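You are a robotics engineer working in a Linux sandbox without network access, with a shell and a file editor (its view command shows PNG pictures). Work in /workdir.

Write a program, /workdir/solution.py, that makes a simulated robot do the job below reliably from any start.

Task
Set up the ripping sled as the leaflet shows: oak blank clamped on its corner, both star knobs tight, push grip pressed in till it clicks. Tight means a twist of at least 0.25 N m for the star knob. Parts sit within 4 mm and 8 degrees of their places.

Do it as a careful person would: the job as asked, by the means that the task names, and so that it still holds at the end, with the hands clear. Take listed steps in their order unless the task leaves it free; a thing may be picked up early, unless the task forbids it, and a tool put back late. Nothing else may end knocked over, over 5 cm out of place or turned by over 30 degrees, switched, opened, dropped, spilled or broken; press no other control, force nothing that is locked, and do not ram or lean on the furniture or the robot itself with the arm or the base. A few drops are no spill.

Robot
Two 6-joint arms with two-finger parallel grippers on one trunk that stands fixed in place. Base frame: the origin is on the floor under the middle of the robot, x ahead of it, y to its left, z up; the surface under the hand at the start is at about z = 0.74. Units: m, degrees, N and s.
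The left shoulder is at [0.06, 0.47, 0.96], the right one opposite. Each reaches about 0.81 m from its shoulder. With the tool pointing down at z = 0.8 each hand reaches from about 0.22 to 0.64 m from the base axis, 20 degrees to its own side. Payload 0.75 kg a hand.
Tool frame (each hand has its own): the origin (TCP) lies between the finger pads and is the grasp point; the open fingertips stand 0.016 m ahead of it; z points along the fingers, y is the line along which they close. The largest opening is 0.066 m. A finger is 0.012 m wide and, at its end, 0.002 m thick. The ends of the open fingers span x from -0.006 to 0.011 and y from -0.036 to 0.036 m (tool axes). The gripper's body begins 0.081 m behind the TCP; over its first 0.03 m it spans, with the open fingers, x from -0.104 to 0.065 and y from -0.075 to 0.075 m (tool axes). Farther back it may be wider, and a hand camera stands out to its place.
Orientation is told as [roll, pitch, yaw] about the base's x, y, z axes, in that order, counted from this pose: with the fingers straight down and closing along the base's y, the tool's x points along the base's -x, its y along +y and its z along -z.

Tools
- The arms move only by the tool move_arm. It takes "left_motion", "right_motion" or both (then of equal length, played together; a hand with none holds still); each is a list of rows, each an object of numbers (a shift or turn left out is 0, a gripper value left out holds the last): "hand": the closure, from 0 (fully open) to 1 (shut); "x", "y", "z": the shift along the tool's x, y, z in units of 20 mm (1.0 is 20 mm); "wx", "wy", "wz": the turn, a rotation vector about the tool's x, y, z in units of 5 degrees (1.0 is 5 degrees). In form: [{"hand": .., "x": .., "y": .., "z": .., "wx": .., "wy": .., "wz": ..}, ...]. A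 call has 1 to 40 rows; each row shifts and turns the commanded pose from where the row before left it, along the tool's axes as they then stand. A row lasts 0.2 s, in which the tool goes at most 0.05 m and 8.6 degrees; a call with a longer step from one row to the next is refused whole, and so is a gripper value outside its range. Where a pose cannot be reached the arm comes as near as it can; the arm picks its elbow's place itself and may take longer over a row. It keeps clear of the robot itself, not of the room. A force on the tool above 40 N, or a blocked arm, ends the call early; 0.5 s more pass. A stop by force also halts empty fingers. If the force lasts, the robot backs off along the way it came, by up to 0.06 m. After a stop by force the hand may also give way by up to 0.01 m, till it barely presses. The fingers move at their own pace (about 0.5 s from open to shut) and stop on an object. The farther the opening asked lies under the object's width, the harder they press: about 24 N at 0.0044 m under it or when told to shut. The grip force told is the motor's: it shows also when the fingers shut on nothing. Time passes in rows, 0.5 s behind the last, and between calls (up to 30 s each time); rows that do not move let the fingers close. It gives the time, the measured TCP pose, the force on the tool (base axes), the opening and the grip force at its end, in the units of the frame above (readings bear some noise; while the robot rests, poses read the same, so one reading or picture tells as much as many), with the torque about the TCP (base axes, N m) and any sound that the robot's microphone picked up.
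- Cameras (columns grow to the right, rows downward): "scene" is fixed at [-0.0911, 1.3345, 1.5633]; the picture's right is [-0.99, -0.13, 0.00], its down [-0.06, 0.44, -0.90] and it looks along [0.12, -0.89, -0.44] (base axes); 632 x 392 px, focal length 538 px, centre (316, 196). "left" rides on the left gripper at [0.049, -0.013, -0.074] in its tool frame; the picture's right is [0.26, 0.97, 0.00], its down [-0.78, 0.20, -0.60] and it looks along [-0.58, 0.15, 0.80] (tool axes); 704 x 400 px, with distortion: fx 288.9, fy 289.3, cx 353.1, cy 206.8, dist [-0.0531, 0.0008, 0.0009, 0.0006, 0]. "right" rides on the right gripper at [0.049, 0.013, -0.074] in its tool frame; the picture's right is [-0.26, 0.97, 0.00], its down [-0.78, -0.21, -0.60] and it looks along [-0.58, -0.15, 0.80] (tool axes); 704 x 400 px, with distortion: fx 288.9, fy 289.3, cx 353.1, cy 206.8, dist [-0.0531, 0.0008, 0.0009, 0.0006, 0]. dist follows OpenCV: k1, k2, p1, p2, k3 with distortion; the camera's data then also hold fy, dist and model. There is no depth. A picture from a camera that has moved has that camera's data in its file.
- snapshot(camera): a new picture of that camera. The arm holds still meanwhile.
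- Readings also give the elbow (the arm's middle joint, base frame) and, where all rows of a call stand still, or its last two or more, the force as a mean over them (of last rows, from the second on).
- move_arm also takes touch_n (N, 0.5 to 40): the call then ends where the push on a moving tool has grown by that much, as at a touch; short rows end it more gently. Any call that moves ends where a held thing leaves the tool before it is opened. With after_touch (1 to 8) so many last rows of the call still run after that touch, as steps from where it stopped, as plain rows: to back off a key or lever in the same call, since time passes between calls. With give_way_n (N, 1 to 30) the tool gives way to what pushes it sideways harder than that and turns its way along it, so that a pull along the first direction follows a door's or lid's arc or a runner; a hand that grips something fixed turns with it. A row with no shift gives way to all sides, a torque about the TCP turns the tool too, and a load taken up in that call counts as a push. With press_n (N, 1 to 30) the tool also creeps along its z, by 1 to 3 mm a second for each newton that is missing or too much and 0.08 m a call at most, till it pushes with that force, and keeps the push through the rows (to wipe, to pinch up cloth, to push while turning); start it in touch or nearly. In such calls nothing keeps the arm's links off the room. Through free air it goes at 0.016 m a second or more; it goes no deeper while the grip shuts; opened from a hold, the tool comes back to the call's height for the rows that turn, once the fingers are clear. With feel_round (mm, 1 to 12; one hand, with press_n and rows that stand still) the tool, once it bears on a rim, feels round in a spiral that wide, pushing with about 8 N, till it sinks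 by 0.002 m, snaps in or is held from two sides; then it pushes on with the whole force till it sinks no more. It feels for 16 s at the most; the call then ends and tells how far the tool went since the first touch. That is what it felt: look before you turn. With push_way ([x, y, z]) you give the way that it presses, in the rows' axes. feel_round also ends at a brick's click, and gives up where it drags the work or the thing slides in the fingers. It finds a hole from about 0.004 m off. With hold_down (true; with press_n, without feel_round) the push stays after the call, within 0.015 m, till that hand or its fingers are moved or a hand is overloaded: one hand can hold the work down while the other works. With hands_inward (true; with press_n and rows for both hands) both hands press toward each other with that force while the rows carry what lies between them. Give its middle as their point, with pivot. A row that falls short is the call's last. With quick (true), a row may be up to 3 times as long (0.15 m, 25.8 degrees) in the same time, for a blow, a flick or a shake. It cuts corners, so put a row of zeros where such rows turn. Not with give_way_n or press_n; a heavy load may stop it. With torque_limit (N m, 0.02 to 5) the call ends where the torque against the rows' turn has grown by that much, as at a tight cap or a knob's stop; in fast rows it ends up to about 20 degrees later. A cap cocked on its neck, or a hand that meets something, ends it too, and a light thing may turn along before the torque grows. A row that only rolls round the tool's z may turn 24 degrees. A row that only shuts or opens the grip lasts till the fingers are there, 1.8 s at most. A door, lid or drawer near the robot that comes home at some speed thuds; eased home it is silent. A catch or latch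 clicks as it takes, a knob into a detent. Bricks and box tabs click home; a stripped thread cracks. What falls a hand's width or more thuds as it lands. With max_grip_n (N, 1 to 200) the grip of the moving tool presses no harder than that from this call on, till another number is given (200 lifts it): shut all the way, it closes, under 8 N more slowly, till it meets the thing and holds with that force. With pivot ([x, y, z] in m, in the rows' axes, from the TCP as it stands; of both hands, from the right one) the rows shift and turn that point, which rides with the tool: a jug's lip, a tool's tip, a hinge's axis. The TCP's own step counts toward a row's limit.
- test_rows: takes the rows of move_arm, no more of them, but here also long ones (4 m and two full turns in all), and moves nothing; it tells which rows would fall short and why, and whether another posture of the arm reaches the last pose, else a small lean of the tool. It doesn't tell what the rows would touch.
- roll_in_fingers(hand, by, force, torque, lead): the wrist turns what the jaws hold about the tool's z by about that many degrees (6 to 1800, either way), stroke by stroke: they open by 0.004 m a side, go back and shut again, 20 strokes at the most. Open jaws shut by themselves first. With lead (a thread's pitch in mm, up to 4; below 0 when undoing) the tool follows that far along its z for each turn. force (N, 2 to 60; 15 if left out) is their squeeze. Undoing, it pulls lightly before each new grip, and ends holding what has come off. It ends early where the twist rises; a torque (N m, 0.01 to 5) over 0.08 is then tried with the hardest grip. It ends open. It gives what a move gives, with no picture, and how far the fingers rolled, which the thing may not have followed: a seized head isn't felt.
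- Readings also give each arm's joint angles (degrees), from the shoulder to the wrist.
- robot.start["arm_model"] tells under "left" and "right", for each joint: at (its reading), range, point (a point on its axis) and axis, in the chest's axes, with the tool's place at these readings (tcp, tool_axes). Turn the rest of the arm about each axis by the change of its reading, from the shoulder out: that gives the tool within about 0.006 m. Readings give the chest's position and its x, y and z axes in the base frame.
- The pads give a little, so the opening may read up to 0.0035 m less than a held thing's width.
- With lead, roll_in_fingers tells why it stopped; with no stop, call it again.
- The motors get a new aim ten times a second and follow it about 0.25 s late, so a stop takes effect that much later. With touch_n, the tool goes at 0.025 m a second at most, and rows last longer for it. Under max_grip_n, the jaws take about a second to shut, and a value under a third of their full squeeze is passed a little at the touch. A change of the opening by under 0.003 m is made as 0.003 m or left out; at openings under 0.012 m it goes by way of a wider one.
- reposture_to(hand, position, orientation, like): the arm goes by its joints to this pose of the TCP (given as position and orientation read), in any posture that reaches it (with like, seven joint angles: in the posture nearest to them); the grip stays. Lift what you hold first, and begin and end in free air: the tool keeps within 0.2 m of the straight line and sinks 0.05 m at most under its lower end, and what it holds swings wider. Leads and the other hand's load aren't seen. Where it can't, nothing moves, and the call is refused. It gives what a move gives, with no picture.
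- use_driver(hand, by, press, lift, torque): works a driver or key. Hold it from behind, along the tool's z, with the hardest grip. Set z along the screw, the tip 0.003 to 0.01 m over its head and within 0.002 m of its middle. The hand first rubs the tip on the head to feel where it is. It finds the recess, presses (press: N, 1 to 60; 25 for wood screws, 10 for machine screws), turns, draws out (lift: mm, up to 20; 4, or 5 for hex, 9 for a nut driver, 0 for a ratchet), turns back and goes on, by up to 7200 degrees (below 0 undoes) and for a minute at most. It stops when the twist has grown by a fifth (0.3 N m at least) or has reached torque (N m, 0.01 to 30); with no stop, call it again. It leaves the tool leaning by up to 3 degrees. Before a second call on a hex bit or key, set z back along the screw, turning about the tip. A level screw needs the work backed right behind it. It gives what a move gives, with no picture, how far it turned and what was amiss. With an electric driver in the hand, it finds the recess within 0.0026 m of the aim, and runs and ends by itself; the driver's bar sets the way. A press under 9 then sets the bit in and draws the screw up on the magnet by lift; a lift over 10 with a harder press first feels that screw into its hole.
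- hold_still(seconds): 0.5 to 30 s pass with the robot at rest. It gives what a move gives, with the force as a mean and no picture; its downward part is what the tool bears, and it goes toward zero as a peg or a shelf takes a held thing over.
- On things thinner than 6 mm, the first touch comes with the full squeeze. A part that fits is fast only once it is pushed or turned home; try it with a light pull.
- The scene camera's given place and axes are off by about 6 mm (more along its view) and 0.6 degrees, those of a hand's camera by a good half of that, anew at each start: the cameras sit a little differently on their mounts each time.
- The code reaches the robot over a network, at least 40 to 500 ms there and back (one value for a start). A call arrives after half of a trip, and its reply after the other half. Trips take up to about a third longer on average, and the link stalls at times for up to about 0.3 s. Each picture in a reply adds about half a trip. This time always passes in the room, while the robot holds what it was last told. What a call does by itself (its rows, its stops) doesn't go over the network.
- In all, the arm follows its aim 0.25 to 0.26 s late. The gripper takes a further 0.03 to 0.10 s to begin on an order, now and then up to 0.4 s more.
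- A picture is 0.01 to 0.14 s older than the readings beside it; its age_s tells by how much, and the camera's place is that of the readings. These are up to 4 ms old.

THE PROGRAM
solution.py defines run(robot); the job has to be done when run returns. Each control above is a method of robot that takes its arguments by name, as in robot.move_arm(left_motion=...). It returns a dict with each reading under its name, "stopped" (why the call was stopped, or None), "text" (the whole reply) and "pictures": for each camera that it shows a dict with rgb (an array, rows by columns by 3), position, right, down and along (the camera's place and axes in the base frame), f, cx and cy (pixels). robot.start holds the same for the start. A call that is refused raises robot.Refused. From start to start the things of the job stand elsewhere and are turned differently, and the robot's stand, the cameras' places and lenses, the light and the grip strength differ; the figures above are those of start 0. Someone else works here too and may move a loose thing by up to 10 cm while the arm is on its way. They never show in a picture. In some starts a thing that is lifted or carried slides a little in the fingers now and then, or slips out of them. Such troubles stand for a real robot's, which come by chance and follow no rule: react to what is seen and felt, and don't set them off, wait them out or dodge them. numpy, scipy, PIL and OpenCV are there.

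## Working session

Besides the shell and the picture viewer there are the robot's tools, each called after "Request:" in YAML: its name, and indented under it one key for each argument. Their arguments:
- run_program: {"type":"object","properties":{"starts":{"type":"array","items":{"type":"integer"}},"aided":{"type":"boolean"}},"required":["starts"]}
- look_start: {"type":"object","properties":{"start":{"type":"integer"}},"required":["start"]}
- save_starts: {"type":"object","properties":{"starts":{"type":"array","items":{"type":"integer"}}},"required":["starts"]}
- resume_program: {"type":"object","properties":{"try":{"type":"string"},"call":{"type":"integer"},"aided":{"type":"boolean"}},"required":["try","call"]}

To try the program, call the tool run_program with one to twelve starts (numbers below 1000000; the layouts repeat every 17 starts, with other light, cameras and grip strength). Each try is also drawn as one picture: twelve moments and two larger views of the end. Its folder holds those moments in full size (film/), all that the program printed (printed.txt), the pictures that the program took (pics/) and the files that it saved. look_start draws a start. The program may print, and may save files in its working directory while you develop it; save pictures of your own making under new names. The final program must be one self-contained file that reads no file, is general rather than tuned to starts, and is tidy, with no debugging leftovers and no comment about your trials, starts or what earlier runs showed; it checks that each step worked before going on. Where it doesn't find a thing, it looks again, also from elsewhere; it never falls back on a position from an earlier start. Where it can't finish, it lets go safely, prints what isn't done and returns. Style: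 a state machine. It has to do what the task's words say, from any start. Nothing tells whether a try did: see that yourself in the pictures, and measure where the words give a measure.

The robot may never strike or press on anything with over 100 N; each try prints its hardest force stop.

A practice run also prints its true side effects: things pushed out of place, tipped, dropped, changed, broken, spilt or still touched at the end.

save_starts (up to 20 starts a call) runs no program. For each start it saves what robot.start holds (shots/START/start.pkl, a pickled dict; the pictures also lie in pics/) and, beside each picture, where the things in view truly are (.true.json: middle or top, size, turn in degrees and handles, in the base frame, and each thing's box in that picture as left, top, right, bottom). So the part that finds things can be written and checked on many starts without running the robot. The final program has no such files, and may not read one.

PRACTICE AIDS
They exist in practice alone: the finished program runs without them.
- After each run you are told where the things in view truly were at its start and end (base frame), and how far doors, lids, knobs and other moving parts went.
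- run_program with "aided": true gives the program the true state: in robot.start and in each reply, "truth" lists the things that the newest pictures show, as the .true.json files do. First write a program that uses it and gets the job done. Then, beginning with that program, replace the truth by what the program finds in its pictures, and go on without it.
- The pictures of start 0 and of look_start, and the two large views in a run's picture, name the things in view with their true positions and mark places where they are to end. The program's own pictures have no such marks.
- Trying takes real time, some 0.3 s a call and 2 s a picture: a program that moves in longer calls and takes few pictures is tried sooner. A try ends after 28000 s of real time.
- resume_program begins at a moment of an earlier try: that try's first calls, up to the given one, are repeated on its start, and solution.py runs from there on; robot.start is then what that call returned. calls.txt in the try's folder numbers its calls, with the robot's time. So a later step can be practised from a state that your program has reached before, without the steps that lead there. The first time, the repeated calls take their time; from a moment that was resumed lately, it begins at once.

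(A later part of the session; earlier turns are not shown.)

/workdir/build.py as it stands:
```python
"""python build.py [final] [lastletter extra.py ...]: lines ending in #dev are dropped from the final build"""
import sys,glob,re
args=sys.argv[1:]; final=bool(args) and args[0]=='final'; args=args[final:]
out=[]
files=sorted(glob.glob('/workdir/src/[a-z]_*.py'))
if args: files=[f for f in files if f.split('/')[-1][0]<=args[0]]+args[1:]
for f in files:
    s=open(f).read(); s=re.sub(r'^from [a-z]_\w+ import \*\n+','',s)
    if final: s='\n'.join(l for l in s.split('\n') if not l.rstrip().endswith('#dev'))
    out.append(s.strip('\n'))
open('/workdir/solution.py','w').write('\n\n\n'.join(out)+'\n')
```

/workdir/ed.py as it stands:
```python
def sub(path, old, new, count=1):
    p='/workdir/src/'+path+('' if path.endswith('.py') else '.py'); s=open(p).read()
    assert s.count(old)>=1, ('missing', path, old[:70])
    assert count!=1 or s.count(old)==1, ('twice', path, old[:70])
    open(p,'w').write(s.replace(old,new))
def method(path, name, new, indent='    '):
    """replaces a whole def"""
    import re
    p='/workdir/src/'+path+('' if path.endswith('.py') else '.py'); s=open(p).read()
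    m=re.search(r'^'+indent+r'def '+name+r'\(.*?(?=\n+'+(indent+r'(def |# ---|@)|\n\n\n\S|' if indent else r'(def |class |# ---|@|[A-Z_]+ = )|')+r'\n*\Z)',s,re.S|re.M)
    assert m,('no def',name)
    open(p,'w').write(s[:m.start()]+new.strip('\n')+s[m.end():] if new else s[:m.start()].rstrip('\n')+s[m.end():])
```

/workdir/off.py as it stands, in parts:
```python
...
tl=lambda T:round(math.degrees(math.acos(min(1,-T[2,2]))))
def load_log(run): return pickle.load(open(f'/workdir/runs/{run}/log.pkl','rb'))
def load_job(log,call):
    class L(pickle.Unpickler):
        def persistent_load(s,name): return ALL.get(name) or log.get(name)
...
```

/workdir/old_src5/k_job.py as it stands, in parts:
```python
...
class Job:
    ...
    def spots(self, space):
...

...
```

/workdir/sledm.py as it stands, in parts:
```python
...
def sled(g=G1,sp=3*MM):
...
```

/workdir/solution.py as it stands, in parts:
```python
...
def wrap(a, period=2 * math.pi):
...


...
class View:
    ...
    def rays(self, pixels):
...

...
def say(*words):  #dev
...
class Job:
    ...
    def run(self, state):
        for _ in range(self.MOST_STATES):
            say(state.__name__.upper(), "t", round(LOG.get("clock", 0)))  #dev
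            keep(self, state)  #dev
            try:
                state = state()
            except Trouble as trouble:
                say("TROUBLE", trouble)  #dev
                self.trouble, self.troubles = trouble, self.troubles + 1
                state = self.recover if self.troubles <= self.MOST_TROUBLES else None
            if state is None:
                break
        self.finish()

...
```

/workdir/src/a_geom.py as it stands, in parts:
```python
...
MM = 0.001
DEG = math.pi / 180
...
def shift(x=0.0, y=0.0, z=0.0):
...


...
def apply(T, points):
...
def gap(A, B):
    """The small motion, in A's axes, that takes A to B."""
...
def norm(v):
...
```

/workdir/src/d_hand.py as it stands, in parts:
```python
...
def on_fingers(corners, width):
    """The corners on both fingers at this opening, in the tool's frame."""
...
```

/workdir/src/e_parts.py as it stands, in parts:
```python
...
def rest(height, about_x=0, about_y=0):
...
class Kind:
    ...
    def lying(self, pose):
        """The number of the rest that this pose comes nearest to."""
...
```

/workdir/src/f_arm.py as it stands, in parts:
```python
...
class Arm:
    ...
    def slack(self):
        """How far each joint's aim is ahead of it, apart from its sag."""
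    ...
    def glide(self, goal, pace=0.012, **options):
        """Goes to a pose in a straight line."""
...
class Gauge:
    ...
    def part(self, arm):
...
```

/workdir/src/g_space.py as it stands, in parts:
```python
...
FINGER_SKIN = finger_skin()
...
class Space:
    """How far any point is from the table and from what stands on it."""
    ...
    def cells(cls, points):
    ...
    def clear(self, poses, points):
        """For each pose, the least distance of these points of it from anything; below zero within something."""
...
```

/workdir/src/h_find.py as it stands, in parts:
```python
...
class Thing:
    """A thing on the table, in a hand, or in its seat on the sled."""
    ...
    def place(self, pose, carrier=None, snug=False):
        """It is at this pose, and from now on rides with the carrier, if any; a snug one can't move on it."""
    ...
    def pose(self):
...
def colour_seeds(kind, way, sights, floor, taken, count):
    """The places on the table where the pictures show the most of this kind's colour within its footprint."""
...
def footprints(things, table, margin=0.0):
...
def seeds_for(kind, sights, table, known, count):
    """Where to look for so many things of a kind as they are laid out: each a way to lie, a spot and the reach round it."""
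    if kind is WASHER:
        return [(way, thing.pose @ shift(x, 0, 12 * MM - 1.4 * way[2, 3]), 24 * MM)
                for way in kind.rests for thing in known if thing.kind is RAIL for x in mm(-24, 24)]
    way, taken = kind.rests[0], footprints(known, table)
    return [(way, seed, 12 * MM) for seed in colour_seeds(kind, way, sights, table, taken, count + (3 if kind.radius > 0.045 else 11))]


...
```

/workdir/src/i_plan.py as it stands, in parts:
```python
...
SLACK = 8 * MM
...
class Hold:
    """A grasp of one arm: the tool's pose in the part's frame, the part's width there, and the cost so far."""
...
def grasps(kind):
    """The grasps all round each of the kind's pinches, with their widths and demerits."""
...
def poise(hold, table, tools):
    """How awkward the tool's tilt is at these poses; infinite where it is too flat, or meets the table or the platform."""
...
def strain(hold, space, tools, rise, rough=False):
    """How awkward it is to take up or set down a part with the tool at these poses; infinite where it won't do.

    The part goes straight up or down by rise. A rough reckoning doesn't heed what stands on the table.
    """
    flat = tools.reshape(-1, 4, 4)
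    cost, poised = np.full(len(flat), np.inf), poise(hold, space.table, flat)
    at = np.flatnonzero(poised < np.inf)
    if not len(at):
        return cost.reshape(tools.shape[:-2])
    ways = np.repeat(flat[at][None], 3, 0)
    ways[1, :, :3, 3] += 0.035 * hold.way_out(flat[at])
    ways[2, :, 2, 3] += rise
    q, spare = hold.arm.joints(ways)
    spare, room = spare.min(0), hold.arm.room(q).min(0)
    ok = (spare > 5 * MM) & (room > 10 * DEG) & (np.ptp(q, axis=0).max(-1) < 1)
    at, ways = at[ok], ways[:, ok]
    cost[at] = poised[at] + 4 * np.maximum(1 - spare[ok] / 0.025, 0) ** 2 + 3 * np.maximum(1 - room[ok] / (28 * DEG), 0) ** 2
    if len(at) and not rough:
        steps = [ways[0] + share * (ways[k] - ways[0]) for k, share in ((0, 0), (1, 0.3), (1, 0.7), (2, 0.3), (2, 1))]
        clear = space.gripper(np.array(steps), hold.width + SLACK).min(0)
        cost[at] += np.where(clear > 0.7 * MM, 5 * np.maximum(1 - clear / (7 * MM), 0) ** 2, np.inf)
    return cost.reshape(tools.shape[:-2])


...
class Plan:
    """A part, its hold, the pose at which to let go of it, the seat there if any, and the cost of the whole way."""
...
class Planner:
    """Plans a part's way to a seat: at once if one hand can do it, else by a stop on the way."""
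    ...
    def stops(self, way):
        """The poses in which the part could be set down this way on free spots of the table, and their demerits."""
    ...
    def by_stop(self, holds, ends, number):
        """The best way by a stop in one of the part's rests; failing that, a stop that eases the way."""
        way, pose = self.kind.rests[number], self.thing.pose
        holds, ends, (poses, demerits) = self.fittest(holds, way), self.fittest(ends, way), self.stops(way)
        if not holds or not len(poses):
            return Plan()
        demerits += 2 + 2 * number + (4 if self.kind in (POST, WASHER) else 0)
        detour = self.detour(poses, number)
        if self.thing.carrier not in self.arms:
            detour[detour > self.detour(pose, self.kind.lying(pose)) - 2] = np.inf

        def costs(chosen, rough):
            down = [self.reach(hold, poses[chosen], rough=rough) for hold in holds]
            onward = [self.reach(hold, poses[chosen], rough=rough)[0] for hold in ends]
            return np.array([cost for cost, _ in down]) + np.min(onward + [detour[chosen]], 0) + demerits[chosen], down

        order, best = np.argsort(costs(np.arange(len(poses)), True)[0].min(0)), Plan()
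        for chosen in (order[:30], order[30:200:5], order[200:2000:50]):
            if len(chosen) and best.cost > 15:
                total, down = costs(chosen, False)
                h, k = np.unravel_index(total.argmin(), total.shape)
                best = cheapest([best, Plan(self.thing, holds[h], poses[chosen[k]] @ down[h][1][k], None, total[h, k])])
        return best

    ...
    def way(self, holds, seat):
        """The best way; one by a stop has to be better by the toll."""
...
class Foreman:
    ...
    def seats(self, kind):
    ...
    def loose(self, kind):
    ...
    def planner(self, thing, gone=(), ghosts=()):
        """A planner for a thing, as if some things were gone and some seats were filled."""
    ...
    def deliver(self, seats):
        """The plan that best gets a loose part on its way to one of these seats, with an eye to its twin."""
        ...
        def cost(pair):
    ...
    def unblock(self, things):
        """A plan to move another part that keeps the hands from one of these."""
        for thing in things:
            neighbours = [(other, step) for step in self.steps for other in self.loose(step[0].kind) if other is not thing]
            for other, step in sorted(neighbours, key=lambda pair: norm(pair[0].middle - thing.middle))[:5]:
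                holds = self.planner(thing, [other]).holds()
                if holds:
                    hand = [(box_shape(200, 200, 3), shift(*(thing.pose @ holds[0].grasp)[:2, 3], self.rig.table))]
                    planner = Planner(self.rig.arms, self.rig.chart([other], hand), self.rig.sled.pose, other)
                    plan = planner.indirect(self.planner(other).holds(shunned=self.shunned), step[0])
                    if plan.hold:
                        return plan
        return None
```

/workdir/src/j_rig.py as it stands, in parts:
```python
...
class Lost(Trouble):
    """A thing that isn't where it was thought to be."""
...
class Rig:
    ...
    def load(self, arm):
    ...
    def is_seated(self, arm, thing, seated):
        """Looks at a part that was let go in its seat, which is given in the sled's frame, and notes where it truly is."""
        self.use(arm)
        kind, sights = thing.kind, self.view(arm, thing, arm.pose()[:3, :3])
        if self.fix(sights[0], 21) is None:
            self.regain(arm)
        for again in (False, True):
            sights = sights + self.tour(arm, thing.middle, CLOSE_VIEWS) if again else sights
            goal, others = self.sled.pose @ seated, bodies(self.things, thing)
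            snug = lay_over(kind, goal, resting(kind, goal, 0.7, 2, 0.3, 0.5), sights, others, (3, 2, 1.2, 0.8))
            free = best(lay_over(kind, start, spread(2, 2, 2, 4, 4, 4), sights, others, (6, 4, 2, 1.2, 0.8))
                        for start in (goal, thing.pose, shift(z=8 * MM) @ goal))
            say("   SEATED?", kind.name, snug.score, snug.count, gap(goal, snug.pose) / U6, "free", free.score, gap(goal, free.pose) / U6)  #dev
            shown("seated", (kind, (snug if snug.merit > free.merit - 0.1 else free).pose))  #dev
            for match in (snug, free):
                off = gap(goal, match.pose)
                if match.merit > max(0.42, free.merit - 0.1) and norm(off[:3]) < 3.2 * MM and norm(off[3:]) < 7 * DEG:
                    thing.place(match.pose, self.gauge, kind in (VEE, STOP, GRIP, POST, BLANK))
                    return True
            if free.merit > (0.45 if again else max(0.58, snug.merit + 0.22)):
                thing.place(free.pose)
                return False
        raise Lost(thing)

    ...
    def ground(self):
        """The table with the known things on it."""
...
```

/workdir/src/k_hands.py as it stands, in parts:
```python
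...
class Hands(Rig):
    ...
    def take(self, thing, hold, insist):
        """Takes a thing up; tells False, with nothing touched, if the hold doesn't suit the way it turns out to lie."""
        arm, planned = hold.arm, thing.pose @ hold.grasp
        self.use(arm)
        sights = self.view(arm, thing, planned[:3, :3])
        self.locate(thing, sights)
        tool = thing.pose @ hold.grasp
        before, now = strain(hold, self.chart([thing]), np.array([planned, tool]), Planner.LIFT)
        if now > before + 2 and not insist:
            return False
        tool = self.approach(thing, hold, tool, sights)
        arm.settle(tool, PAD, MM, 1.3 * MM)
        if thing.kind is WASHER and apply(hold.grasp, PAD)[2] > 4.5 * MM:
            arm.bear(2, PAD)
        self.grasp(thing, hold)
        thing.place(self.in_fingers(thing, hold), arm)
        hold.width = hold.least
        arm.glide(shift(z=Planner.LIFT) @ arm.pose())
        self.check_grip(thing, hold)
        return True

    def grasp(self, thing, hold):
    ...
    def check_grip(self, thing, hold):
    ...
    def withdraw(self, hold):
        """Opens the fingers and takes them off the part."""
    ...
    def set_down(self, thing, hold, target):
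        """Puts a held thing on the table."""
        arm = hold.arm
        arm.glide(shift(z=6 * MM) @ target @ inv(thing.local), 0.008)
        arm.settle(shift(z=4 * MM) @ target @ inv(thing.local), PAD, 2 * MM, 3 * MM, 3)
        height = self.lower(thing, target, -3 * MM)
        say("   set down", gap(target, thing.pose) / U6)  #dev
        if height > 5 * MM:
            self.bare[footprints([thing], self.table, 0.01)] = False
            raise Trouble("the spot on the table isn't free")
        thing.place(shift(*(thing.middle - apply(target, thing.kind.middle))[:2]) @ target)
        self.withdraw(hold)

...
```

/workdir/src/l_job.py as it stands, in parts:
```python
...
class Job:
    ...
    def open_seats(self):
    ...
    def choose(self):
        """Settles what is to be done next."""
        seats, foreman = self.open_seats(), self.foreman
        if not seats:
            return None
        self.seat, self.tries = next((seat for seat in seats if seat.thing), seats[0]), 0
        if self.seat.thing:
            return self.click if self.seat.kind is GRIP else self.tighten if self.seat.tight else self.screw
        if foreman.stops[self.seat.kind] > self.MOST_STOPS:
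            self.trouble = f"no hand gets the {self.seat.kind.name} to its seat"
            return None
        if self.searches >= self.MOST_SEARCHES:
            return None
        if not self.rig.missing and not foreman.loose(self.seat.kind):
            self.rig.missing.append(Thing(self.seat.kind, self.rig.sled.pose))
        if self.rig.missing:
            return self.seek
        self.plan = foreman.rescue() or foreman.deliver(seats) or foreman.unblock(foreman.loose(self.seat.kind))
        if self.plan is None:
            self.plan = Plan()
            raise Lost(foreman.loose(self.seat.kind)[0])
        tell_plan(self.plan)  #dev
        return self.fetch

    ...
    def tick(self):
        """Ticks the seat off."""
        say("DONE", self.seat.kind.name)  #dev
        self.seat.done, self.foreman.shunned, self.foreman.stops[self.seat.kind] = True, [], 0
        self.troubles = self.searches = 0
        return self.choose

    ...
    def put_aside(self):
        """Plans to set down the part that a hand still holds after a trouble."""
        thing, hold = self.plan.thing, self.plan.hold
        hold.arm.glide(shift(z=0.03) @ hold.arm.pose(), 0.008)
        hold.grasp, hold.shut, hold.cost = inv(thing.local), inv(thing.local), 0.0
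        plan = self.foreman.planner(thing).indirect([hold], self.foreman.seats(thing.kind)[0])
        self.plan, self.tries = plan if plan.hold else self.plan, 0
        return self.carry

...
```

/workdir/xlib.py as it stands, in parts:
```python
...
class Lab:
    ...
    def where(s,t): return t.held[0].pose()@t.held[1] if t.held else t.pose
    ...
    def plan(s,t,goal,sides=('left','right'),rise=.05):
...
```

```bash
cd /workdir && cat > t39.py <<'E'
from dev import *
from a_geom import *
import glob,re,collections
out=collections.defaultdict(list)
for run in sorted(glob.glob('runs/02[2-5]_*')):
    log=pickle.load(open(run+'/log.pkl','rb')); by={c['n']:c for c in log['calls']}; kind=None
    T=log['text']
    for i,l in enumerate(T):
        m=re.match(r'\[(\d+)\] PLAN (\D+) \[',l)
        if m: kind=m.group(2)
        m=re.match(r'\[(\d+)\]    grip',l)
        if m and i+1<len(T) and 'CARRY' in T[i+1]:
            n=int(m.group(1))
            if n in by and n+1 in by:
                a,b=by[n],by[n+1]; out[kind].append((round((b['pose'][2,3]-a['pose'][2,3])*1000),round(np.degrees(b['aim']-b['q']+b['sag'])[1],1)))
    del log,by
for k,v in out.items(): v=sorted(v); print(k,len(v),v[:5],v[-2:])
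E
./py t39.py; cat src/d_hand.py | head -30; cat t3.py t36.py
```

```text
vee block 97 [(37, np.float64(-1.7)), (37, np.float64(-1.7)), (37, np.float64(-1.6)), (37, np.float64(-1.4)), (37, np.float64(-1.4))] [(48, np.float64(0.0)), (49, np.float64(-0.1))]
end stop 57 [(34, np.float64(-1.1)), (36, np.float64(-1.3)), (36, np.float64(-1.3)), (37, np.float64(-1.7)), (37, np.float64(-1.5))] [(48, np.float64(-0.1)), (48, np.float64(-0.0))]
push grip 30 [(36, np.float64(-1.4)), (37, np.float64(-1.4)), (38, np.float64(-1.2)), (38, np.float64(-1.2)), (38, np.float64(-1.2))] [(47, np.float64(-0.5)), (47, np.float64(-0.4))]
heel post 54 [(36, np.float64(-1.5)), (36, np.float64(-1.5)), (36, np.float64(-1.2)), (36, np.float64(-1.1)), (36, np.float64(-1.1))] [(47, np.float64(-0.4)), (47, np.float64(-0.3))]
blank 16 [(35, np.float64(-1.7)), (35, np.float64(-1.5)), (36, np.float64(-1.2)), (39, np.float64(-1.5)), (40, np.float64(-1.3))] [(44, np.float64(-0.7)), (46, np.float64(-0.6))]
clamp bar 58 [(29, np.float64(-1.7)), (33, np.float64(-1.5)), (34, np.float64(-1.8)), (34, np.float64(-1.8)), (34, np.float64(-1.6))] [(45, np.float64(-0.9)), (47, np.float64(-0.6))]
washer 76 [(24, np.float64(-2.6)), (39, np.float64(-1.8)), (39, np.float64(-1.7)), (39, np.float64(-1.6)), (39, np.float64(-1.5))] [(48, np.float64(-0.1)), (48, np.float64(-0.1))]
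star knob 224 [(32, np.float64(-1.8)), (36, np.float64(-1.4)), (36, np.float64(-1.2)), (37, np.float64(-1.6)), (37, np.float64(-1.4))] [(49, np.float64(0.0)), (49, np.float64(0.1))]
from c_view import *


# ---------------------------------------------------------------- the gripper

OPEN = 0.0661
TIP = 0.016
TIP_X = 0.0036
PAD = np.array([TIP_X, 0, TIP - 4 * MM])
# A finger's corners in millimetres: x, distance out from its pad, z.
FINGER_EDGES = [((-1.3, -0.3, 16.0), (8.4, -0.3, 16.0)), ((-1.3, -0.3, 16.0), (-22.9, 6.0, -43.3)),
                ((8.4, 2.3, 16.0), (17.3, 21.4, -28.3)), ((2.4, 1.8, -1.7), (-12.8, 6.0, -43.3)),
                ((2.4, 1.8, -1.7), (9.5, 5.5, -38.3))]
FINGER_BLADE = [(-1.3, -0.3, 16), (8.4, -0.3, 16), (8.4, 2.3, 16), (-1.3, 2.3, 16), (19, 5, -34), (18.5, 24, -34),
                (-30, 8, -62), (-20, 30, -62), (16, 8, -62), (16, 34, -62)]
FINGER_ROOT = [(x, y, z) for y in (6, 28) for x, z in ((19, -34), (27, -42), (28, -51), (22, -58), (14, -70), (-10, -70))]


def on_fingers(corners, width):
    """The corners on both fingers at this opening, in the tool's frame."""
    points = np.array(corners, float) * MM + [0, width / 2, 0]
    return points, points * [1, -1, 1]


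def finger_shape(width):
    shape = Shape(1.5 * MM)
    for edge in FINGER_EDGES:
        for a, b in on_fingers(edge, width):
            shape.line(a, b)
    return shape
"""t3.py world[/seed] ...   world = N or RUN:call"""
from off import *
class R:
    def __init__(s,n): s.start=pickle.load(open(f'shots/{n}/start.pkl','rb'))
def world(name):
    if ':' in name:
        run,call=name.split(':'); log=load_log(run); job=load_job(log,int(call) if call else sorted(log['keeps'])[1]); job.foreman.prospects={}; return job
    n=int(name); W=pickle.load(open(f'v/world{n}.pkl','rb')); job=Job(R(n)); rig=job.rig; rig.things=things=[Thing(ALL[k],p) for k,p in W['things']]; rig.sled=things[0]
    rig.clutter=W['H']*~(footprints(things,.74,.012)&(W['H']<.03)); fp=footprints(things,.74,.008); hull=np.zeros(fp.shape,np.uint8); cv2.fillConvexPoly(hull,cv2.convexHull(np.argwhere(fp)[:,::-1].astype(np.int32)),1)
    rig.bare=(W['bare']|footprints(things[1:],.74,.012))&(cv2.dilate(hull,np.ones((13,13)))>0); return job
def disturb(rig,t,rng):
    sp=rig.chart([t])
    for _ in range(100):
        a=rng.uniform(0,6.28); d=rng.uniform(.04,.1); m=shift(*t.middle); P=shift(d*math.cos(a),d*math.sin(a))@m@frame(rot_z(rng.uniform(-.6,.6)))@inv(m)@t.pose
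        c=apply(P,t.kind.middle); r,cc=Space.cells(apply(P,t.kind.cloud))
        if cv2.dilate(sp.heights,np.ones((9,9)))[r,cc].max()<1e-3 and .27<c[0]<.73 and min(norm(c-a.shoulder) for a in rig.arms)<.79:
            t.place(P); rig.clutter[footprints([t],rig.table,.015)]=0; return c
def simulate(arg):
    name,_,seed=arg.partition('/'); job=world(name); rig=job.rig; t0=time.time(); txt=''; F=job.foreman; rng=np.random.default_rng(int(seed or 0)); when=[]
    if seed:
        far=[t for t in rig.things[1:] if t.kind.pinches and t.kind is not WASHER and t.middle[0]>.5]; when=[far[i] for i in rng.permutation(len(far))[:2]]
    for it in range(45):
        seats=job.open_seats()
        if not seats: break
        if not F.loose(seats[0].kind): txt+=' none'; seats[0].done=True; continue
        p=F.rescue(); tag='!' if p else ''
        p=p or F.deliver(seats)
        if not p: p=F.unblock(F.loose(seats[0].kind)); tag='U'
        if not p:
            t=F.loose(seats[0].kind)[0]; txt+=f' NOPLAN-{seats[0].kind.name[-4:]}{(t.middle[:2]/MM).round()}y{heading(t.pose[:3,0])/DEG:.0f}'; t.place(rig.sled.pose@seats[0].pose); seats[0].thing=t; seats[0].done=True; continue
        if p.thing in when:
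            when.remove(p.thing); c=disturb(rig,p.thing,rng); F.prospects.pop(p.thing,None); txt+=f" <{p.thing.kind.name.split()[-1][:2]}>"; continue
        if not seed or p.cost>9 or tag: txt+=f" {tag}{p.thing.kind.name.split()[-1][:2]}:{p.hold.arm.side[0].upper()}{tl(p.thing.pose@p.hold.grasp)}{'>' if p.seat else '~'}{tl(p.target@p.hold.shut)}({p.cost:.0f})"
        p.thing.place(p.target)
        if p.seat:
            p.seat.thing=p.thing; p.seat.done=True
            if p.seat.kind is KNOB and not seed:
                h,a=F.planner(p.thing).stroke(p.seat); txt+=f"[{h.arm.side[0]}{tl(h.grasp)}x{a/DEG:.0f}({h.cost:.0f})]"
    else: txt+=' ENDLESS'
    print(arg,f'{time.time()-t0:.0f}s',txt,flush=True)
if __name__=='__main__':
    for a in sys.argv[1:]: simulate(a)
"""t36.py world ... : random drops, is there a hold?"""
from t3 import *
def fill(job,kind):
    for step in job.steps:
        if step[0].kind is kind: return step
        for seat in step:
            l=job.foreman.loose(seat.kind)
            if l: l[0].place(job.rig.sled.pose@seat.pose); seat.thing=l[0]
            seat.done=True
def drop(rig,t,seat,rng):
    kind=t.kind; a,b=t.middle,apply(rig.sled.pose,seat.pose[:3,3]); others=[o for o in rig.things if o is not t]
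    for _ in range(300):
        p=a+(b-a)*min(1,rng.uniform(0,1.3))+rng.normal(0,.03,3); way=kind.rests[rng.integers(1 if kind is WASHER else len(kind.rests))]
        if kind is BAR and way[2,3]>.03 or kind is KNOB and abs(way[2,2])<.1: continue
        on=(np.abs(apply(inv(rig.sled.pose),p)[:2])<mm(60,145)).all()
        P=frame(rot_z(rng.uniform(0,6.28)),(*p[:2],rig.table+.021*on))@shift(*-apply(way,kind.middle)[:2])@way; pts=apply(P,kind.cloud)
        if all(o.kind.shape.depth(apply(inv(o.pose),pts)).max()<.5*MM and kind.shape.depth(apply(inv(P)@o.pose,o.kind.cloud)).max()<0 for o in others): return P
if __name__=='__main__':
  bad=[]
  for name in sys.argv[1:]:
    job=world(name); rig=job.rig; F=job.foreman; rng=np.random.default_rng(int(name)); txt=name
    for kind in (VEE,STOP,GRIP,POST,BLANK,BAR,WASHER,KNOB):
        step=fill(job,kind)
        if not F.loose(kind): continue
        t=F.loose(kind)[0]; home=t.pose; txt+=' '+kind.name.split()[-1][:3]+':'
        for k in range(8):
            t.place(home); P=drop(rig,t,step[k%len(step)],rng)
            if P is None: continue
            t.place(P); h=F.planner(t).holds(); s=apply(inv(rig.sled.pose),t.middle)/MM
            if h: txt+='.' if h[0].cost<9 else 'h'
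            else:
                u=F.unblock([t]); txt+='u' if u else f'[X r{kind.lying(P)} {s[0]:.0f},{s[1]:.0f}]'
                if not u: bad.append((name,kind.name,P))
        t.place(home)
    print(txt,flush=True)
  pickle.dump(bad,open(f'v/bad{sys.argv[1]}.pkl','wb'))
```

```bash
cd /workdir && cp -r src old_src11 && cat > e3.py <<'E'
from ed import *
sub('i_plan','''        cost[at] += np.where(clear > 0.7 * MM, 5 * np.maximum(1 - clear / (7 * MM), 0) ** 2, np.inf)
''','''        between = space.clear(ways[0], np.vstack(on_fingers(FINGER_SKIN[FINGER_SKIN[:, 2] < 0], max(hold.least - SLACK, 0))))
        cost[at] += np.where((clear > 0.7 * MM) & (between > 0), 5 * np.maximum(1 - clear / (7 * MM), 0) ** 2, np.inf)
''')
method('i_plan','fittest','''    def fitness(self, hold, way):
        """A hold's cost together with its least awkwardness when the part lies this way."""
        poses = shift(x=0.5, z=self.space.table) @ way @ self.kind.as_good
        return hold.cost + poise(hold, self.space.table, poses @ hold.shut).min()

    def fittest(self, holds, way):
        """The holds that best suit the part when it lies this way."""
        costs = np.array([self.fitness(hold, way) for hold in holds])
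        return [holds[k] for k in np.argsort(costs)[:24] if costs[k] < np.inf]

    def righting(self):
        """The holds with which the part could go on to a further stop, in its usual rest."""
        holds = [Hold(arm, self.kind, *grasp) for arm in self.arms for grasp in grasps(self.kind)]
        for hold in holds:
            hold.cost = 14 + self.fitness(hold, self.kind.rests[0])
        return holds
''')
sub('i_plan','''        if not holds or not len(poses):
            return Plan()
''','''        if not holds or not len(poses):
            return Plan()
        ends += self.fittest(self.righting(), way) if number else []
''')
sub('i_plan','''        for thing in things:
            neighbours =''','''        for thing in [thing for thing in things if not self.planner(thing).holds()]:
            neighbours =''')
sub('k_hands','''        arm.glide(shift(z=Planner.LIFT) @ arm.pose())
        self.check_grip(thing, hold)
        return True
''','''        self.lift(thing, hold, Planner.LIFT)
        return True

    def lift(self, thing, hold, height):
        """Lifts what the fingers hold; lets go again if that is too heavy to be the part."""
        arm, tool = hold.arm, hold.arm.pose()
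        arm.glide(shift(z=height) @ tool)
        self.check_grip(thing, hold)
        if arm.slack()[1] < -2.25 * DEG:
            arm.glide(tool)
            thing.place(thing.pose)
            self.withdraw(hold)
            raise Lost(thing)
''')
sub('k_hands','''            self.bare[footprints([thing], self.table, 0.01)] = False
''','')
sub('l_job','''        hold.arm.glide(shift(z=0.03) @ hold.arm.pose(), 0.008)
''','''        self.rig.bare[footprints([Thing(thing.kind, self.plan.target)], self.rig.table, 0.01)] = False
        self.rig.lift(thing, hold, 0.03)
''')
sub('l_job','''        if foreman.stops[self.seat.kind] > self.MOST_STOPS:''','''        if max(foreman.stops.values(), default=0) > self.MOST_STOPS:''')
sub('l_job','''        self.seat.done, self.foreman.shunned, self.foreman.stops[self.seat.kind] = True, [], 0
''','''        self.seat.done, self.foreman.shunned, self.foreman.stops = True, [], collections.Counter()
''')
sub('j_rig','''        for again in (False, True):
            sights = sights + self.tour''','''        fell = norm(gap(self.sled.pose @ seated, thing.pose)[:3]) > 12 * MM
        for again in (True,) if fell else (False, True):
            sights = sights + self.tour''')
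E
./py e3.py; cat t23.py; cat > t40.py <<'E'
from off import *
log=load_log(sys.argv[1]); 
for call in map(int,sys.argv[2:]):
    job=load_job(log,call); F=job.foreman; seats=job.open_seats(); kind=seats[0].kind; F.shunned=[]
    for it in range(6):
        t0=time.time()
        for t in F.loose(kind): print('  ',t.kind.name,(t.middle/MM).round(),'lying',kind.lying(t.pose),'z',t.pose[:3,2].round(2),'holds',[(h.arm.side,round(float(h.cost))) for h in F.planner(t).holds()[:3]])
        p=F.deliver(seats)
        if not p: print(call,'no plan'); break
        print(call,f"{p.hold.arm.side} {tl(p.thing.pose@p.hold.grasp)}{'>' if p.seat else '~'}{tl(p.target@p.hold.shut)} cost {p.cost:.0f} to",(apply(p.target,kind.middle)/MM).round(),f'{time.time()-t0:.0f}s')
        p.thing.place(p.target)
        if p.seat: break
E
./py t40.py 025_start28 660 702; ./py t40.py 025_start24 413
```

```text
"""t23.py world kind ... : plan from every rest at several yaws"""
from t3 import *
def fill(job,kind):
    for step in job.steps:
        if step[0].kind is kind: return step
        for seat in step:
            l=job.foreman.loose(seat.kind)
            if l: l[0].place(job.rig.sled.pose@seat.pose); seat.thing=l[0]
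            seat.done=True
name=sys.argv[1]
for kn in sys.argv[2:]:
    kind=[k for k in KINDS if kn in k.name and k.pinches][0]
    for number,way in enumerate(kind.rests[:1] if kind is WASHER else kind.rests):
        for trial in range(3):
            job=world(name); rig=job.rig; step=fill(job,kind); F=job.foreman; rng=np.random.default_rng(trial+number*10); t=F.loose(kind)[0]; seat=step[trial%len(step)]
            for o in F.loose(kind)[1:]: rig.things.remove(o)
            sp=rig.chart([t])
            for _ in range(2000):
                P=frame(rot_z(rng.uniform(0,6.28)),(rng.uniform(.3,.68),rng.uniform(-.35,.45),rig.table))@shift(*-apply(way,kind.middle)[:2])@way
                if sp.room(P[None],kind.cloud[::5])[0]>.004: break
            t.place(P); txt=f'{kind.name} rest {number} {(t.middle[:2]/MM).round()}:'; t0=time.time()
            for it in range(6):
                p=F.deliver([seat])
                if not p: txt+=' NOPLAN'; break
                txt+=f" {p.hold.arm.side[0].upper()}{tl(t.pose@p.hold.grasp)}{'>' if p.seat else '~'}{tl(p.target@p.hold.shut)}({p.cost:.0f}) z{apply(p.hold.grasp,PAD)[2]/MM:.0f}"+('' if p.seat else f' r{kind.lying(p.target)}')
                t.place(p.target)
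                if p.seat: break
            else: txt+=' ENDLESS'
            print(txt,f'{time.time()-t0:.0f}s',flush=True)
   clamp bar [485. -73. 796.] lying 2 z [ 0.6  0.7 -0.5] holds [('left', 4), ('left', 5), ('left', 5)]
660 left 35~54 cost 107 to [300.  -0. 750.] 2s
   clamp bar [300.  -0. 750.] lying 2 z [ 1. -0. -0.] holds [('left', 2), ('right', 2), ('right', 2)]
660 right 48~42 cost 30 to [400. 100. 788.] 2s
   clamp bar [400. 100. 788.] lying 1 z [-0.3  1.   0. ] holds [('left', 0), ('left', 0), ('left', 0)]
660 left 48~42 cost 11 to [ 350. -125.  746.] 4s
   clamp bar [ 350. -125.  746.] lying 0 z [0. 0. 1.] holds [('right', 1), ('right', 1), ('right', 1)]
660 right 12>12 cost 1 to [493. -60. 817.] 1s
   clamp bar [301.   3. 788.] lying 1 z [-1.  0. -0.] holds [('left', 0), ('left', 0), ('right', 0)]
702 left 0~0 cost 22 to [325.  75. 788.] 3s
   clamp bar [325.  75. 788.] lying 1 z [ 0.9  0.5 -0. ] holds [('left', 0), ('left', 0), ('left', 0)]
702 left 48~42 cost 11 to [350.   0. 746.] 4s
   clamp bar [350.   0. 746.] lying 0 z [0. 0. 1.] holds [('left', 1), ('right', 1), ('left', 1)]
702 right 12>12 cost 1 to [493. -60. 817.] 1s
   heel post [603. -18. 748.] lying 1 z [-0.8  0.6 -0. ] holds []
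413 no plan
```

```bash
cd /workdir && ls v/world*.pkl; (timeout 560 ./py t36.py 1 3 5 7 > v/o1.txt 2>&1 &) ; timeout 560 ./py t36.py 2 4 6 8 > v/o2.txt 2>&1; sleep 5; cat v/o1.txt v/o2.txt
```

```text
v/world0.pkl
v/world1.pkl
v/world10.pkl
v/world11.pkl
v/world2.pkl
v/world3.pkl
v/world4.pkl
v/world5.pkl
v/world6.pkl
v/world7.pkl
v/world8.pkl
v/world9.pkl
1 blo:........ sto:........ gri:..u..... pos:........ bla:........ bar:.[X r0 4,-44][X r2 9,74]..[X r2 5,4].. was:..[X r0 1,9][X r0 24,-36]..[X r0 -20,16]h kno:......[X r0 8,-28].
3 blo:........ sto:........ gri:........ pos:........ bla:........ bar:........ was:.....[X r0 24,-86][X r0 -41,-9]. kno:[X r0 36,30].....[X r0 16,98].
5 blo:........ sto:.[X r1 -81,111]...... gri:.h.....u pos:......h. bla:........ bar:........ was:[X r0 -15,19]....... kno:........
2 blo:........ sto:........ gri:........ pos:........ bla:........ bar:........ was:..[X r0 -64,-73].h... kno:...[X r3 -2,-107]....
4 blo:........ sto:........ gri:........ pos:........ bla:........ bar:........ was:......[X r0 18,43]. kno:.[X r3 114,1].[X r1 114,-3][X r0 86,42][X r0 116,30][X r3 89,49]h
6 blo:........ sto:........ gri:........ pos:........ bla:........ bar:[X r2 59,40].h.[X r2 118,-57][X r2 42,-33].[X r2 137,-27] was:[X r0 30,46][X r0 15,-96][X r0 4,86].[X r0 -48,-107]..[X r0 3,-27] kno:........
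8 blo:........ sto:........ gri:........ pos:........ bla:........ bar:h....... was:[X r0 -65,-75]..[X r0 -9,-109].... kno:........
```

```bash
cd /workdir && ./py lint.py; cat src/a_geom.py; cat src/c_view.py
```

```text
unused ['os', 'wrap', 'rebuild', 'persistent_id', 'rays', 'persistent_load']
unknown attrs ['BINS', 'CELL', 'FAR', 'LAYER', 'LIFT', 'MOST_SEARCHES', 'MOST_STATES', 'MOST_STOPS', 'MOST_TROUBLES', 'SCATTER', 'X']
long lines [648, 1329, 1372, 1392]
import collections
import functools
import itertools
import math

import cv2
import numpy as np
from scipy.spatial.transform import Rotation

MM = 0.001
DEG = math.pi / 180
UP = np.array([0.0, 0.0, 1.0])


# ---------------------------------------------------------------- rigid motions

def rot(vector):
    return cv2.Rodrigues(np.asarray(vector, float))[0]


def rot_x(a):
    c, s = math.cos(a), math.sin(a)
    return np.array([[1, 0, 0], [0, c, -s], [0, s, c]])


def rot_y(a):
    c, s = math.cos(a), math.sin(a)
    return np.array([[c, 0, s], [0, 1, 0], [-s, 0, c]])


def rot_z(a):
    c, s = math.cos(a), math.sin(a)
    return np.array([[c, -s, 0], [s, c, 0], [0, 0, 1]])


def rotvec(R):
    v = np.array([R[2, 1] - R[1, 2], R[0, 2] - R[2, 0], R[1, 0] - R[0, 1]]) / 2
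    s, c = math.sqrt(v @ v), (R[0, 0] + R[1, 1] + R[2, 2] - 1) / 2
    if c < -0.9:
        return Rotation.from_matrix(R).as_rotvec()
    return v if s < 1e-9 else v * math.atan2(s, c) / s


def frame(R=None, p=(0, 0, 0)):
    T = np.eye(4)
    if R is not None:
        T[:3, :3] = R
    T[:3, 3] = p
    return T


def shift(x=0.0, y=0.0, z=0.0):
    return frame(None, (x, y, z))


def inv(T):
    return frame(T[:3, :3].T, -T[:3, :3].T @ T[:3, 3])


def apply(T, points):
    return np.asarray(points, float) @ T[:3, :3].T + T[:3, 3]


def nudge(step):
    """The small motion given as three shifts and a rotation vector."""
    return frame(rot(step[3:]), step[:3])


def gap(A, B):
    """The small motion, in A's axes, that takes A to B."""
    D = inv(A) @ B
    return np.r_[D[:3, 3], rotvec(D[:3, :3])]


def skew(v):
    return np.array([[0, -v[2], v[1]], [v[2], 0, -v[0]], [-v[1], v[0], 0]])


def adjoint(T):
    """Maps a small motion from T's own axes into those that T is given in."""
    A = np.zeros((6, 6))
    A[:3, :3] = A[3:, 3:] = T[:3, :3]
    A[:3, 3:] = skew(T[:3, 3]) @ T[:3, :3]
    return A


def spread(*sigmas):
    """A covariance from three deviations in millimetres and three in degrees."""
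    return np.diag((np.array(sigmas, float) * [MM, MM, MM, DEG, DEG, DEG]) ** 2)


def norm(v):
    return float(np.linalg.norm(v))


def unit(v):
    v = np.asarray(v, float)
    return v / np.maximum(np.linalg.norm(v, axis=-1, keepdims=True), 1e-12)


def wrap(a, period=2 * math.pi):
    return (a + period / 2) % period - period / 2


def heading(v):
    return math.atan2(v[1], v[0])


def circle(count):
    return np.arange(count) * 2 * math.pi / count
from b_shape import *


# ---------------------------------------------------------------- pictures

class View:
    """One picture of a hand camera, with its lens and the pixels that the fingers leave free."""

    BINS = 8

    def __init__(self, picture):
        self.focal = np.array([picture["f"], picture.get("fy", picture["f"])], float)
        self.centre = np.array([picture["cx"], picture["cy"]], float)
        self.dist = np.array(picture.get("dist", np.zeros(5)), float)
        self.rgb = np.asarray(picture["rgb"], np.uint8)
        self.free = np.ones(self.rgb.shape[:2], np.uint8)
        self.fields, self.colours = {}, None

    @functools.lru_cache(8)
    def image(self):
        return cv2.GaussianBlur(self.rgb.astype(np.float32), (0, 0), 0.6)

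    def pixels(self, points):
        z = np.maximum(points[..., 2], 1e-4)
        x, y = points[..., 0] / z, points[..., 1] / z
        r2 = np.minimum(x * x + y * y, 4.0)
        k1, k2, p1, p2, k3 = self.dist
        gain = 1 + r2 * (k1 + r2 * (k2 + r2 * k3))
        bent = [x * gain + 2 * p1 * x * y + p2 * (r2 + 2 * x * x), y * gain + p1 * (r2 + 2 * y * y) + 2 * p2 * x * y]
        return np.stack(bent, -1) * self.focal + self.centre

    def rays(self, pixels):
        K = np.array([[self.focal[0], 0, self.centre[0]], [0, self.focal[1], self.centre[1]], [0, 0, 1]])
        flat = cv2.undistortPointsIter(np.asarray(pixels, float).reshape(-1, 1, 2), K, self.dist, None, None,
                                       (3, 30, 1e-9))[:, 0]
        return np.c_[flat, np.ones(len(flat))]

    def cell(self, pixels):
        """Rows and columns of the pixels, and whether they lie in the free part of the picture."""
        height, width = self.free.shape
        col, row = np.rint(np.clip(pixels[..., 0], 0, width - 1)), np.rint(np.clip(pixels[..., 1], 0, height - 1))
        col, row = col.astype(int), row.astype(int)
        return row, col, (col > 1) & (col < width - 2) & (row > 1) & (row < height - 2) & (self.free[row, col] > 0)

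    def shows(self, pixels):
        return self.cell(pixels)[2]

    def edges(self):
        """How clear an edge each pixel lies on, and the direction of its normal."""
        smooth = cv2.GaussianBlur(self.image(), (0, 0), 0.8)
        level = 0.03 * smooth.mean(2) + 2
        gx, gy = cv2.Sobel(smooth, -1, 1, 0, scale=1 / 8), cv2.Sobel(smooth, -1, 0, 1, scale=1 / 8)
        xx, xy, yy = (gx * gx).mean(2), (gx * gy).mean(2), (gy * gy).mean(2)
        power = (xx + yy) / level ** 2
        return power / (power + 1) * cv2.erode(self.free, np.ones((3, 3), np.uint8)), 0.5 * np.arctan2(2 * xy, xx - yy)

    def field(self, blur):
        """For each direction of the normal, how near every other pixel lies to a clear edge."""
        if blur not in self.fields:
            clear, angle = self.edges()
            disc = cv2.getStructuringElement(cv2.MORPH_ELLIPSE, (2 * (blur // 2) + 1,) * 2)
            layers = (np.float32(clear * np.cos(angle - k * math.pi / self.BINS) ** 12) for k in range(self.BINS))
            self.fields[blur] = np.uint8([255 * cv2.GaussianBlur(cv2.dilate(layer, disc), (0, 0), blur / 3)[::2, ::2]
                                          for layer in layers])
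        return self.fields[blur]

    def colour(self):
        """Log red and log blue against green, less the grey table's, and log brightness less that around."""
        if self.colours is None:
            logs = np.log(cv2.GaussianBlur(self.image(), (0, 0), 1.0) + 8)
            tint, level = logs[..., ::2] - logs[..., 1:2], logs.mean(2)
            grey = tint[(self.free > 0) & (level > 4.2) & (np.abs(tint[..., 0]) < 0.16)
                        & (tint[..., 1] - tint[..., 0] > -0.2)]
            white = np.median(grey, axis=0) if len(grey) > 2000 else 0.02
            around = cv2.medianBlur(np.uint8(np.where(self.free > 0, level, 4.8) * 40), 91) / 40
            self.colours = np.dstack([tint - white, level - around]).astype(np.float16)
        return self.colours.astype(np.float32)


def scan(view, shape, pose, motions, blur, most=160):
    """Scores the shape at pose @ motion for many small motions at once."""
    points, tangents = shape.outlines(inv(pose)[:3, 3])
    every = max(1, len(points) // most)
    points, tangents = points[::every], tangents[::every]
    poses = pose @ np.asarray(motions)
    turn = poses[:, :3, :3].transpose(0, 2, 1)
    seen = points @ turn + poses[:, None, :3, 3]
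    at = view.pixels(seen)
    along = view.pixels(seen + 1e-4 * tangents @ turn) - at
    bins = np.rint(np.arctan2(along[..., 0], -along[..., 1]) * view.BINS / math.pi).astype(int) % view.BINS
    row, col, shown = view.cell(at)
    shown &= seen[..., 2] > 0.02
    return (view.field(blur)[bins, row // 2, col // 2] * shown).sum(1) / (255 * (shown.sum(1) + 0.1 * len(points) + 1e-9))


def peaks(scores, motions, count, apart):
    """The best motions that differ from each other by more than so many metres."""
    marks = np.asarray(motions)[:, :3] @ np.array([[0.03, 0, 0, 1], [0, 0.03, 0, 1]]).T
    scores, best = np.array(scores), []
    while len(best) < count and scores.max() > 0:
        k = int(scores.argmax())
        best.append(motions[k])
        scores[np.abs(marks - marks[k]).max((1, 2)) < apart] = 0
    return best


def probe(view, shape, pose, reach, others):
    """Looks across the shape's outlines for edges: their offsets, their clearness, and how a motion shifts them."""
    points, tangents = shape.outlines(inv(pose)[:3, 3])
    seen = apply(pose, points)
    at = view.pixels(seen)
    ok = view.shows(at) & (seen[:, 2] > 0.02)
    for other, other_pose in others:
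        back = inv(other_pose)
        ok[ok] = ~other.hides(apply(back, seen[ok]), back[:3, 3])
    if not ok.any():
        return np.zeros((0, 6)), np.zeros((0, 1)), np.zeros((0, 1))
    points, tangents, seen, at = points[ok], tangents[ok], seen[ok], at[ok]
    along = unit(view.pixels(seen + 1e-4 * tangents @ pose[:3, :3].T) - at)
    across = np.c_[along[:, 1], -along[:, 0]]
    rate = np.stack([((view.pixels(seen + 1e-5 * pose[:3, k]) - at) * across).sum(1) / 1e-5 for k in range(3)], 1)
    step = 0.5 if reach < 5 else 1.0
    offsets = np.arange(-reach - 1.0, reach + 1.01, step)
    line = at[:, None] + offsets[None, :, None] * across[:, None]
    profile = sum(cv2.remap(view.image(), (line + side * along[:, None]).astype(np.float32), None, cv2.INTER_CUBIC,
                            borderMode=cv2.BORDER_REPLICATE) for side in (-1, 0, 1)) / 3
    slope = np.linalg.norm(profile[:, 2:] - profile[:, :-2], axis=2) / (2 * step * math.sqrt(3))
    slope *= view.shows(line[:, 1:-1])
    before, here, after = slope[:, :-2], slope[:, 1:-1], slope[:, 2:]
    peak = (here > before) & (here >= after) & (before > 0) & (after > 0)
    found = offsets[2:-2] + peak * step * 0.5 * (before - after) / np.minimum(before - 2 * here + after, -1e-6)
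    power = (peak * here / (0.03 * profile[:, 2:-2].mean(2) + 2)) ** 2
    return np.c_[rate, np.cross(points, rate)], found, power / (1 + power)


class Match:
    """A shape laid over the edges of one picture or more: its pose, what they tell of it, and how well it fits."""

    def __init__(self, pose, info, score, count, weakest=0.0):
        self.pose, self.info, self.score, self.count = pose, info, score, count
        self.weakest, self.bonus = weakest, 0.0

    @property
    def merit(self):
        return self.score * self.count / (self.count + 15)

    @property
    def sureness(self):
        """The merit, with as much weight on the direction in which the edges fit worst as on all the others."""
        return (self.score + self.weakest) / 2 * self.count / (self.count + 15) + self.bonus

    @property
    def evidence(self):
        """How many more of its points lie on edges than would by chance."""
        return self.count * (self.score - 0.35)


def fit(sights, shape, prior, cov, widths=(4, 2, 1.2, 0.8), start=None):
    """Fits the shape's pose to sights, each a view, its camera's pose and the (shape, pose) pairs in the way."""
    pose = prior if start is None else start
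    stiffness = np.linalg.inv(cov)
    for width in widths:
        probes = []
        for view, camera, others in sights:
            back = inv(camera)
            probes.append(probe(view, shape, back @ pose, max(3, round(2.5 * width)),
                                [(other, back @ where) for other, where in others]))
        probes = [p for p in probes if len(p[0])]
        if not probes:
            return Match(prior, np.zeros((6, 6)), 0.0, 0)
        rate, found, clear = (np.vstack(part) for part in zip(*probes))
        step, pull = np.zeros(6), stiffness @ gap(pose, prior)
        for _ in range(5):
            weights = clear * np.exp(-0.5 * ((found - (rate @ step)[:, None]) / width) ** 2)
            total = weights.sum(1)
            trust = total / (total + 0.3) / (3 * width ** 2)
            info = rate.T @ (rate * trust[:, None])
            step = np.linalg.solve(info + stiffness, rate.T @ (trust * (weights * found).sum(1) / (total + 1e-9)) + pull)
        pose = pose @ nudge(step)
    fits, across = weights.max(1), unit(rate[:, :3])
    shares = np.linalg.solve(across.T @ across + 3 * np.eye(3), across.T @ (across * fits[:, None]) + 3 * fits.mean() * np.eye(3))
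    return Match(pose, info, float(fits.mean()), len(rate), float(np.linalg.eigvals(shares).real.min()))
```

```bash
cd /workdir && grep -ln "\.rays(\|wrap(" *.py | tr '\n' ' '; cat > e3.py <<'E'
from ed import *
sub('a_geom','''def wrap(a, period=2 * math.pi):
    return (a + period / 2) % period - period / 2


''','')
sub('c_view','''    def rays(self, pixels):
        K = np.array([[self.focal[0], 0, self.centre[0]], [0, self.focal[1], self.centre[1]], [0, 0, 1]])
        flat = cv2.undistortPointsIter(np.asarray(pixels, float).reshape(-1, 1, 2), K, self.dist, None, None,
                                       (3, 30, 1e-9))[:, 0]
        return np.c_[flat, np.ones(len(flat))]

''','')
sub('l_job','''            except Trouble as trouble:
                say("TROUBLE", trouble)  #dev
''','''            except (Trouble, ValueError) as trouble:
                say("TROUBLE", trouble, "" if isinstance(trouble, Trouble) else "CRASH" + traceback.format_exc())  #dev
''')
E
./py e3.py; python build.py final; awk 'length>130{print FILENAME": "FNR": "$0}' solution.py; awk 'length>120' solution.py | wc -l; wc solution.py
```

```text
solution.py x1.py solution.py: 638:             count=2, pinches=[((0, 0, z), axis, width, (z - 26) / 20) for z in (26, 35, 44) for axis, width in (("y", 16), ("x", 30))])
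solution.py: 1302:     return [(way, seed, 12 * MM) for seed in colour_seeds(kind, way, sights, table, taken, count + (3 if kind.radius > 0.045 else 11))]
solution.py: 1343:         middles = middles[np.ptp(ground.heights[Space.cells(spots[:, None] + 1.25 * cloud)], axis=1) > 2 * MM] if propped else middles
solution.py: 1363:     return max(sunk + [ground.table - points[:, 2].min(), (points[:, 2] - ground.table - ground.heights[Space.cells(points)]).min()])
55
  2723  16967 134857 solution.py
```

```bash
cd /workdir && cat > e3.py <<'E'
from ed import *
sub('e_parts','''            count=2, pinches=[((0, 0, z), axis, width, (z - 26) / 20) for z in (26, 35, 44) for axis, width in (("y", 16), ("x", 30))])''','''            count=2, pinches=[((0, 0, z), axis, width, (z - 26) / 20)
                              for z in (26, 35, 44) for axis, width in (("y", 16), ("x", 30))])''')
sub('h_find','''    way, taken = kind.rests[0], footprints(known, table)
    return [(way, seed, 12 * MM) for seed in colour_seeds(kind, way, sights, table, taken, count + (3 if kind.radius > 0.045 else 11))]''','''    way, taken, spares = kind.rests[0], footprints(known, table), 3 if kind.radius > 0.045 else 11
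    return [(way, seed, 12 * MM) for seed in colour_seeds(kind, way, sights, table, taken, count + spares)]''')
sub('h_find','''        middles = middles[np.ptp(ground.heights[Space.cells(spots[:, None] + 1.25 * cloud)], axis=1) > 2 * MM] if propped else middles
''','''        if propped:
            middles = middles[np.ptp(ground.heights[Space.cells(spots[:, None] + 1.25 * cloud)], axis=1) > 2 * MM]
''')
sub('h_find','''    return max(sunk + [ground.table - points[:, 2].min(), (points[:, 2] - ground.table - ground.heights[Space.cells(points)]).min()])''','''    heights = points[:, 2] - ground.table
    return max(sunk + [-heights.min(), (heights - ground.heights[Space.cells(points)]).min()])''')
E
./py e3.py; python build.py; ./py lint.py; timeout 500 ./py t3.py 0 1 2 3 4 5 2>&1 | cut -c1-330
```

```text
unused ['persistent_id', 'persistent_load', 'rebuild', 'os']
unknown attrs ['BINS', 'CELL', 'FAR', 'LAYER', 'LIFT', 'MOST_SEARCHES', 'MOST_STATES', 'MOST_STOPS', 'MOST_TROUBLES', 'SCATTER', 'X']
long lines []
0 25s  bl:L0>0(0) bl:L6~6(4) bl:R0>0(0) st:L0>0(0) st:R12>12(0) gr:R20~13(8) gr:R29>54(4) po:R0>0(0) po:R42>42(4) bl:R1>45(2) ba:L6>6(1) ba:L18~18(8) ba:R0>0(1) wa:R2>0(0) wa:R22>24(2) kn:R0>0(0)[r0x240(2)] kn:R30>30(2)[l12x150(3)]
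1 42s  !kn:R42~42(7) bl:L0>0(0) bl:L30>30(4) st:L0>0(0) st:L48~48(8) st:R0>0(0) gr:R37>48(5) po:R24>24(1) po:R0~0(8) po:L12>12(0) bl:R0>45(2) ba:L6>6(1) ba:L36~36(14) ba:R12>12(2) wa:R10>12(0) wa:R40>42(5) kn:L6>6(0)[l12x150(3)] kn:R18>18(1)[r30x120(5)]
2 15s  bl:R0>0(0) bl:R12>12(1) st:L0>0(0) st:R6>6(0) gr:R34>48(4) po:R0>0(0) po:R6>6(0) bl:R0>45(2) ba:L36>36(6) ba:L0~0(4) ba:R0>0(1) wa:R0>0(0) wa:R5>6(0) kn:R0>0(0)[r0x240(2)] kn:R6>6(0)[r0x240(2)]
3 19s  bl:L24>24(4) bl:L0~0(3) bl:R6>6(1) st:L12>12(0) st:R36>36(3) gr:R33~11(11) gr:R29>54(4) po:R12>12(0) po:R48>48(7) bl:R0>45(2) ba:L36>36(5) ba:L36~36(13) ba:R6>6(1) wa:R6>6(0) wa:R29>30(3) kn:R12>12(0)[r24x150(4)] kn:R36>36(3)[l48x90(8)]
4 55s  bl:L0>0(0) bl:L30>30(4) st:L0>0(0) st:L43~42(6) st:R0>0(0) gr:R35>48(4) po:R24>24(1) po:L54>54(11) bl:R0>45(2) ba:L6>6(2) ba:L0~0(6) ba:R18>18(2) wa:R11>12(0) wa:R41>42(5) kn:R18>18(1)[r30x120(5)] kn:L42>42(7)[l12x150(3)]
5 18s  bl:L18>18(2) bl:L0~0(4) bl:R18>18(2) st:L0>0(0) st:L24~24(4) st:R18>18(1) gr:R48>36(9) po:R0>0(0) po:R36>36(3) bl:R0>45(2) ba:L30>30(3) ba:L0~0(5) ba:R0>0(1) wa:R2>0(0) wa:R22>24(1) kn:R0>0(0)[r0x240(2)] kn:R24>24(2)[r30x90(6)]
```

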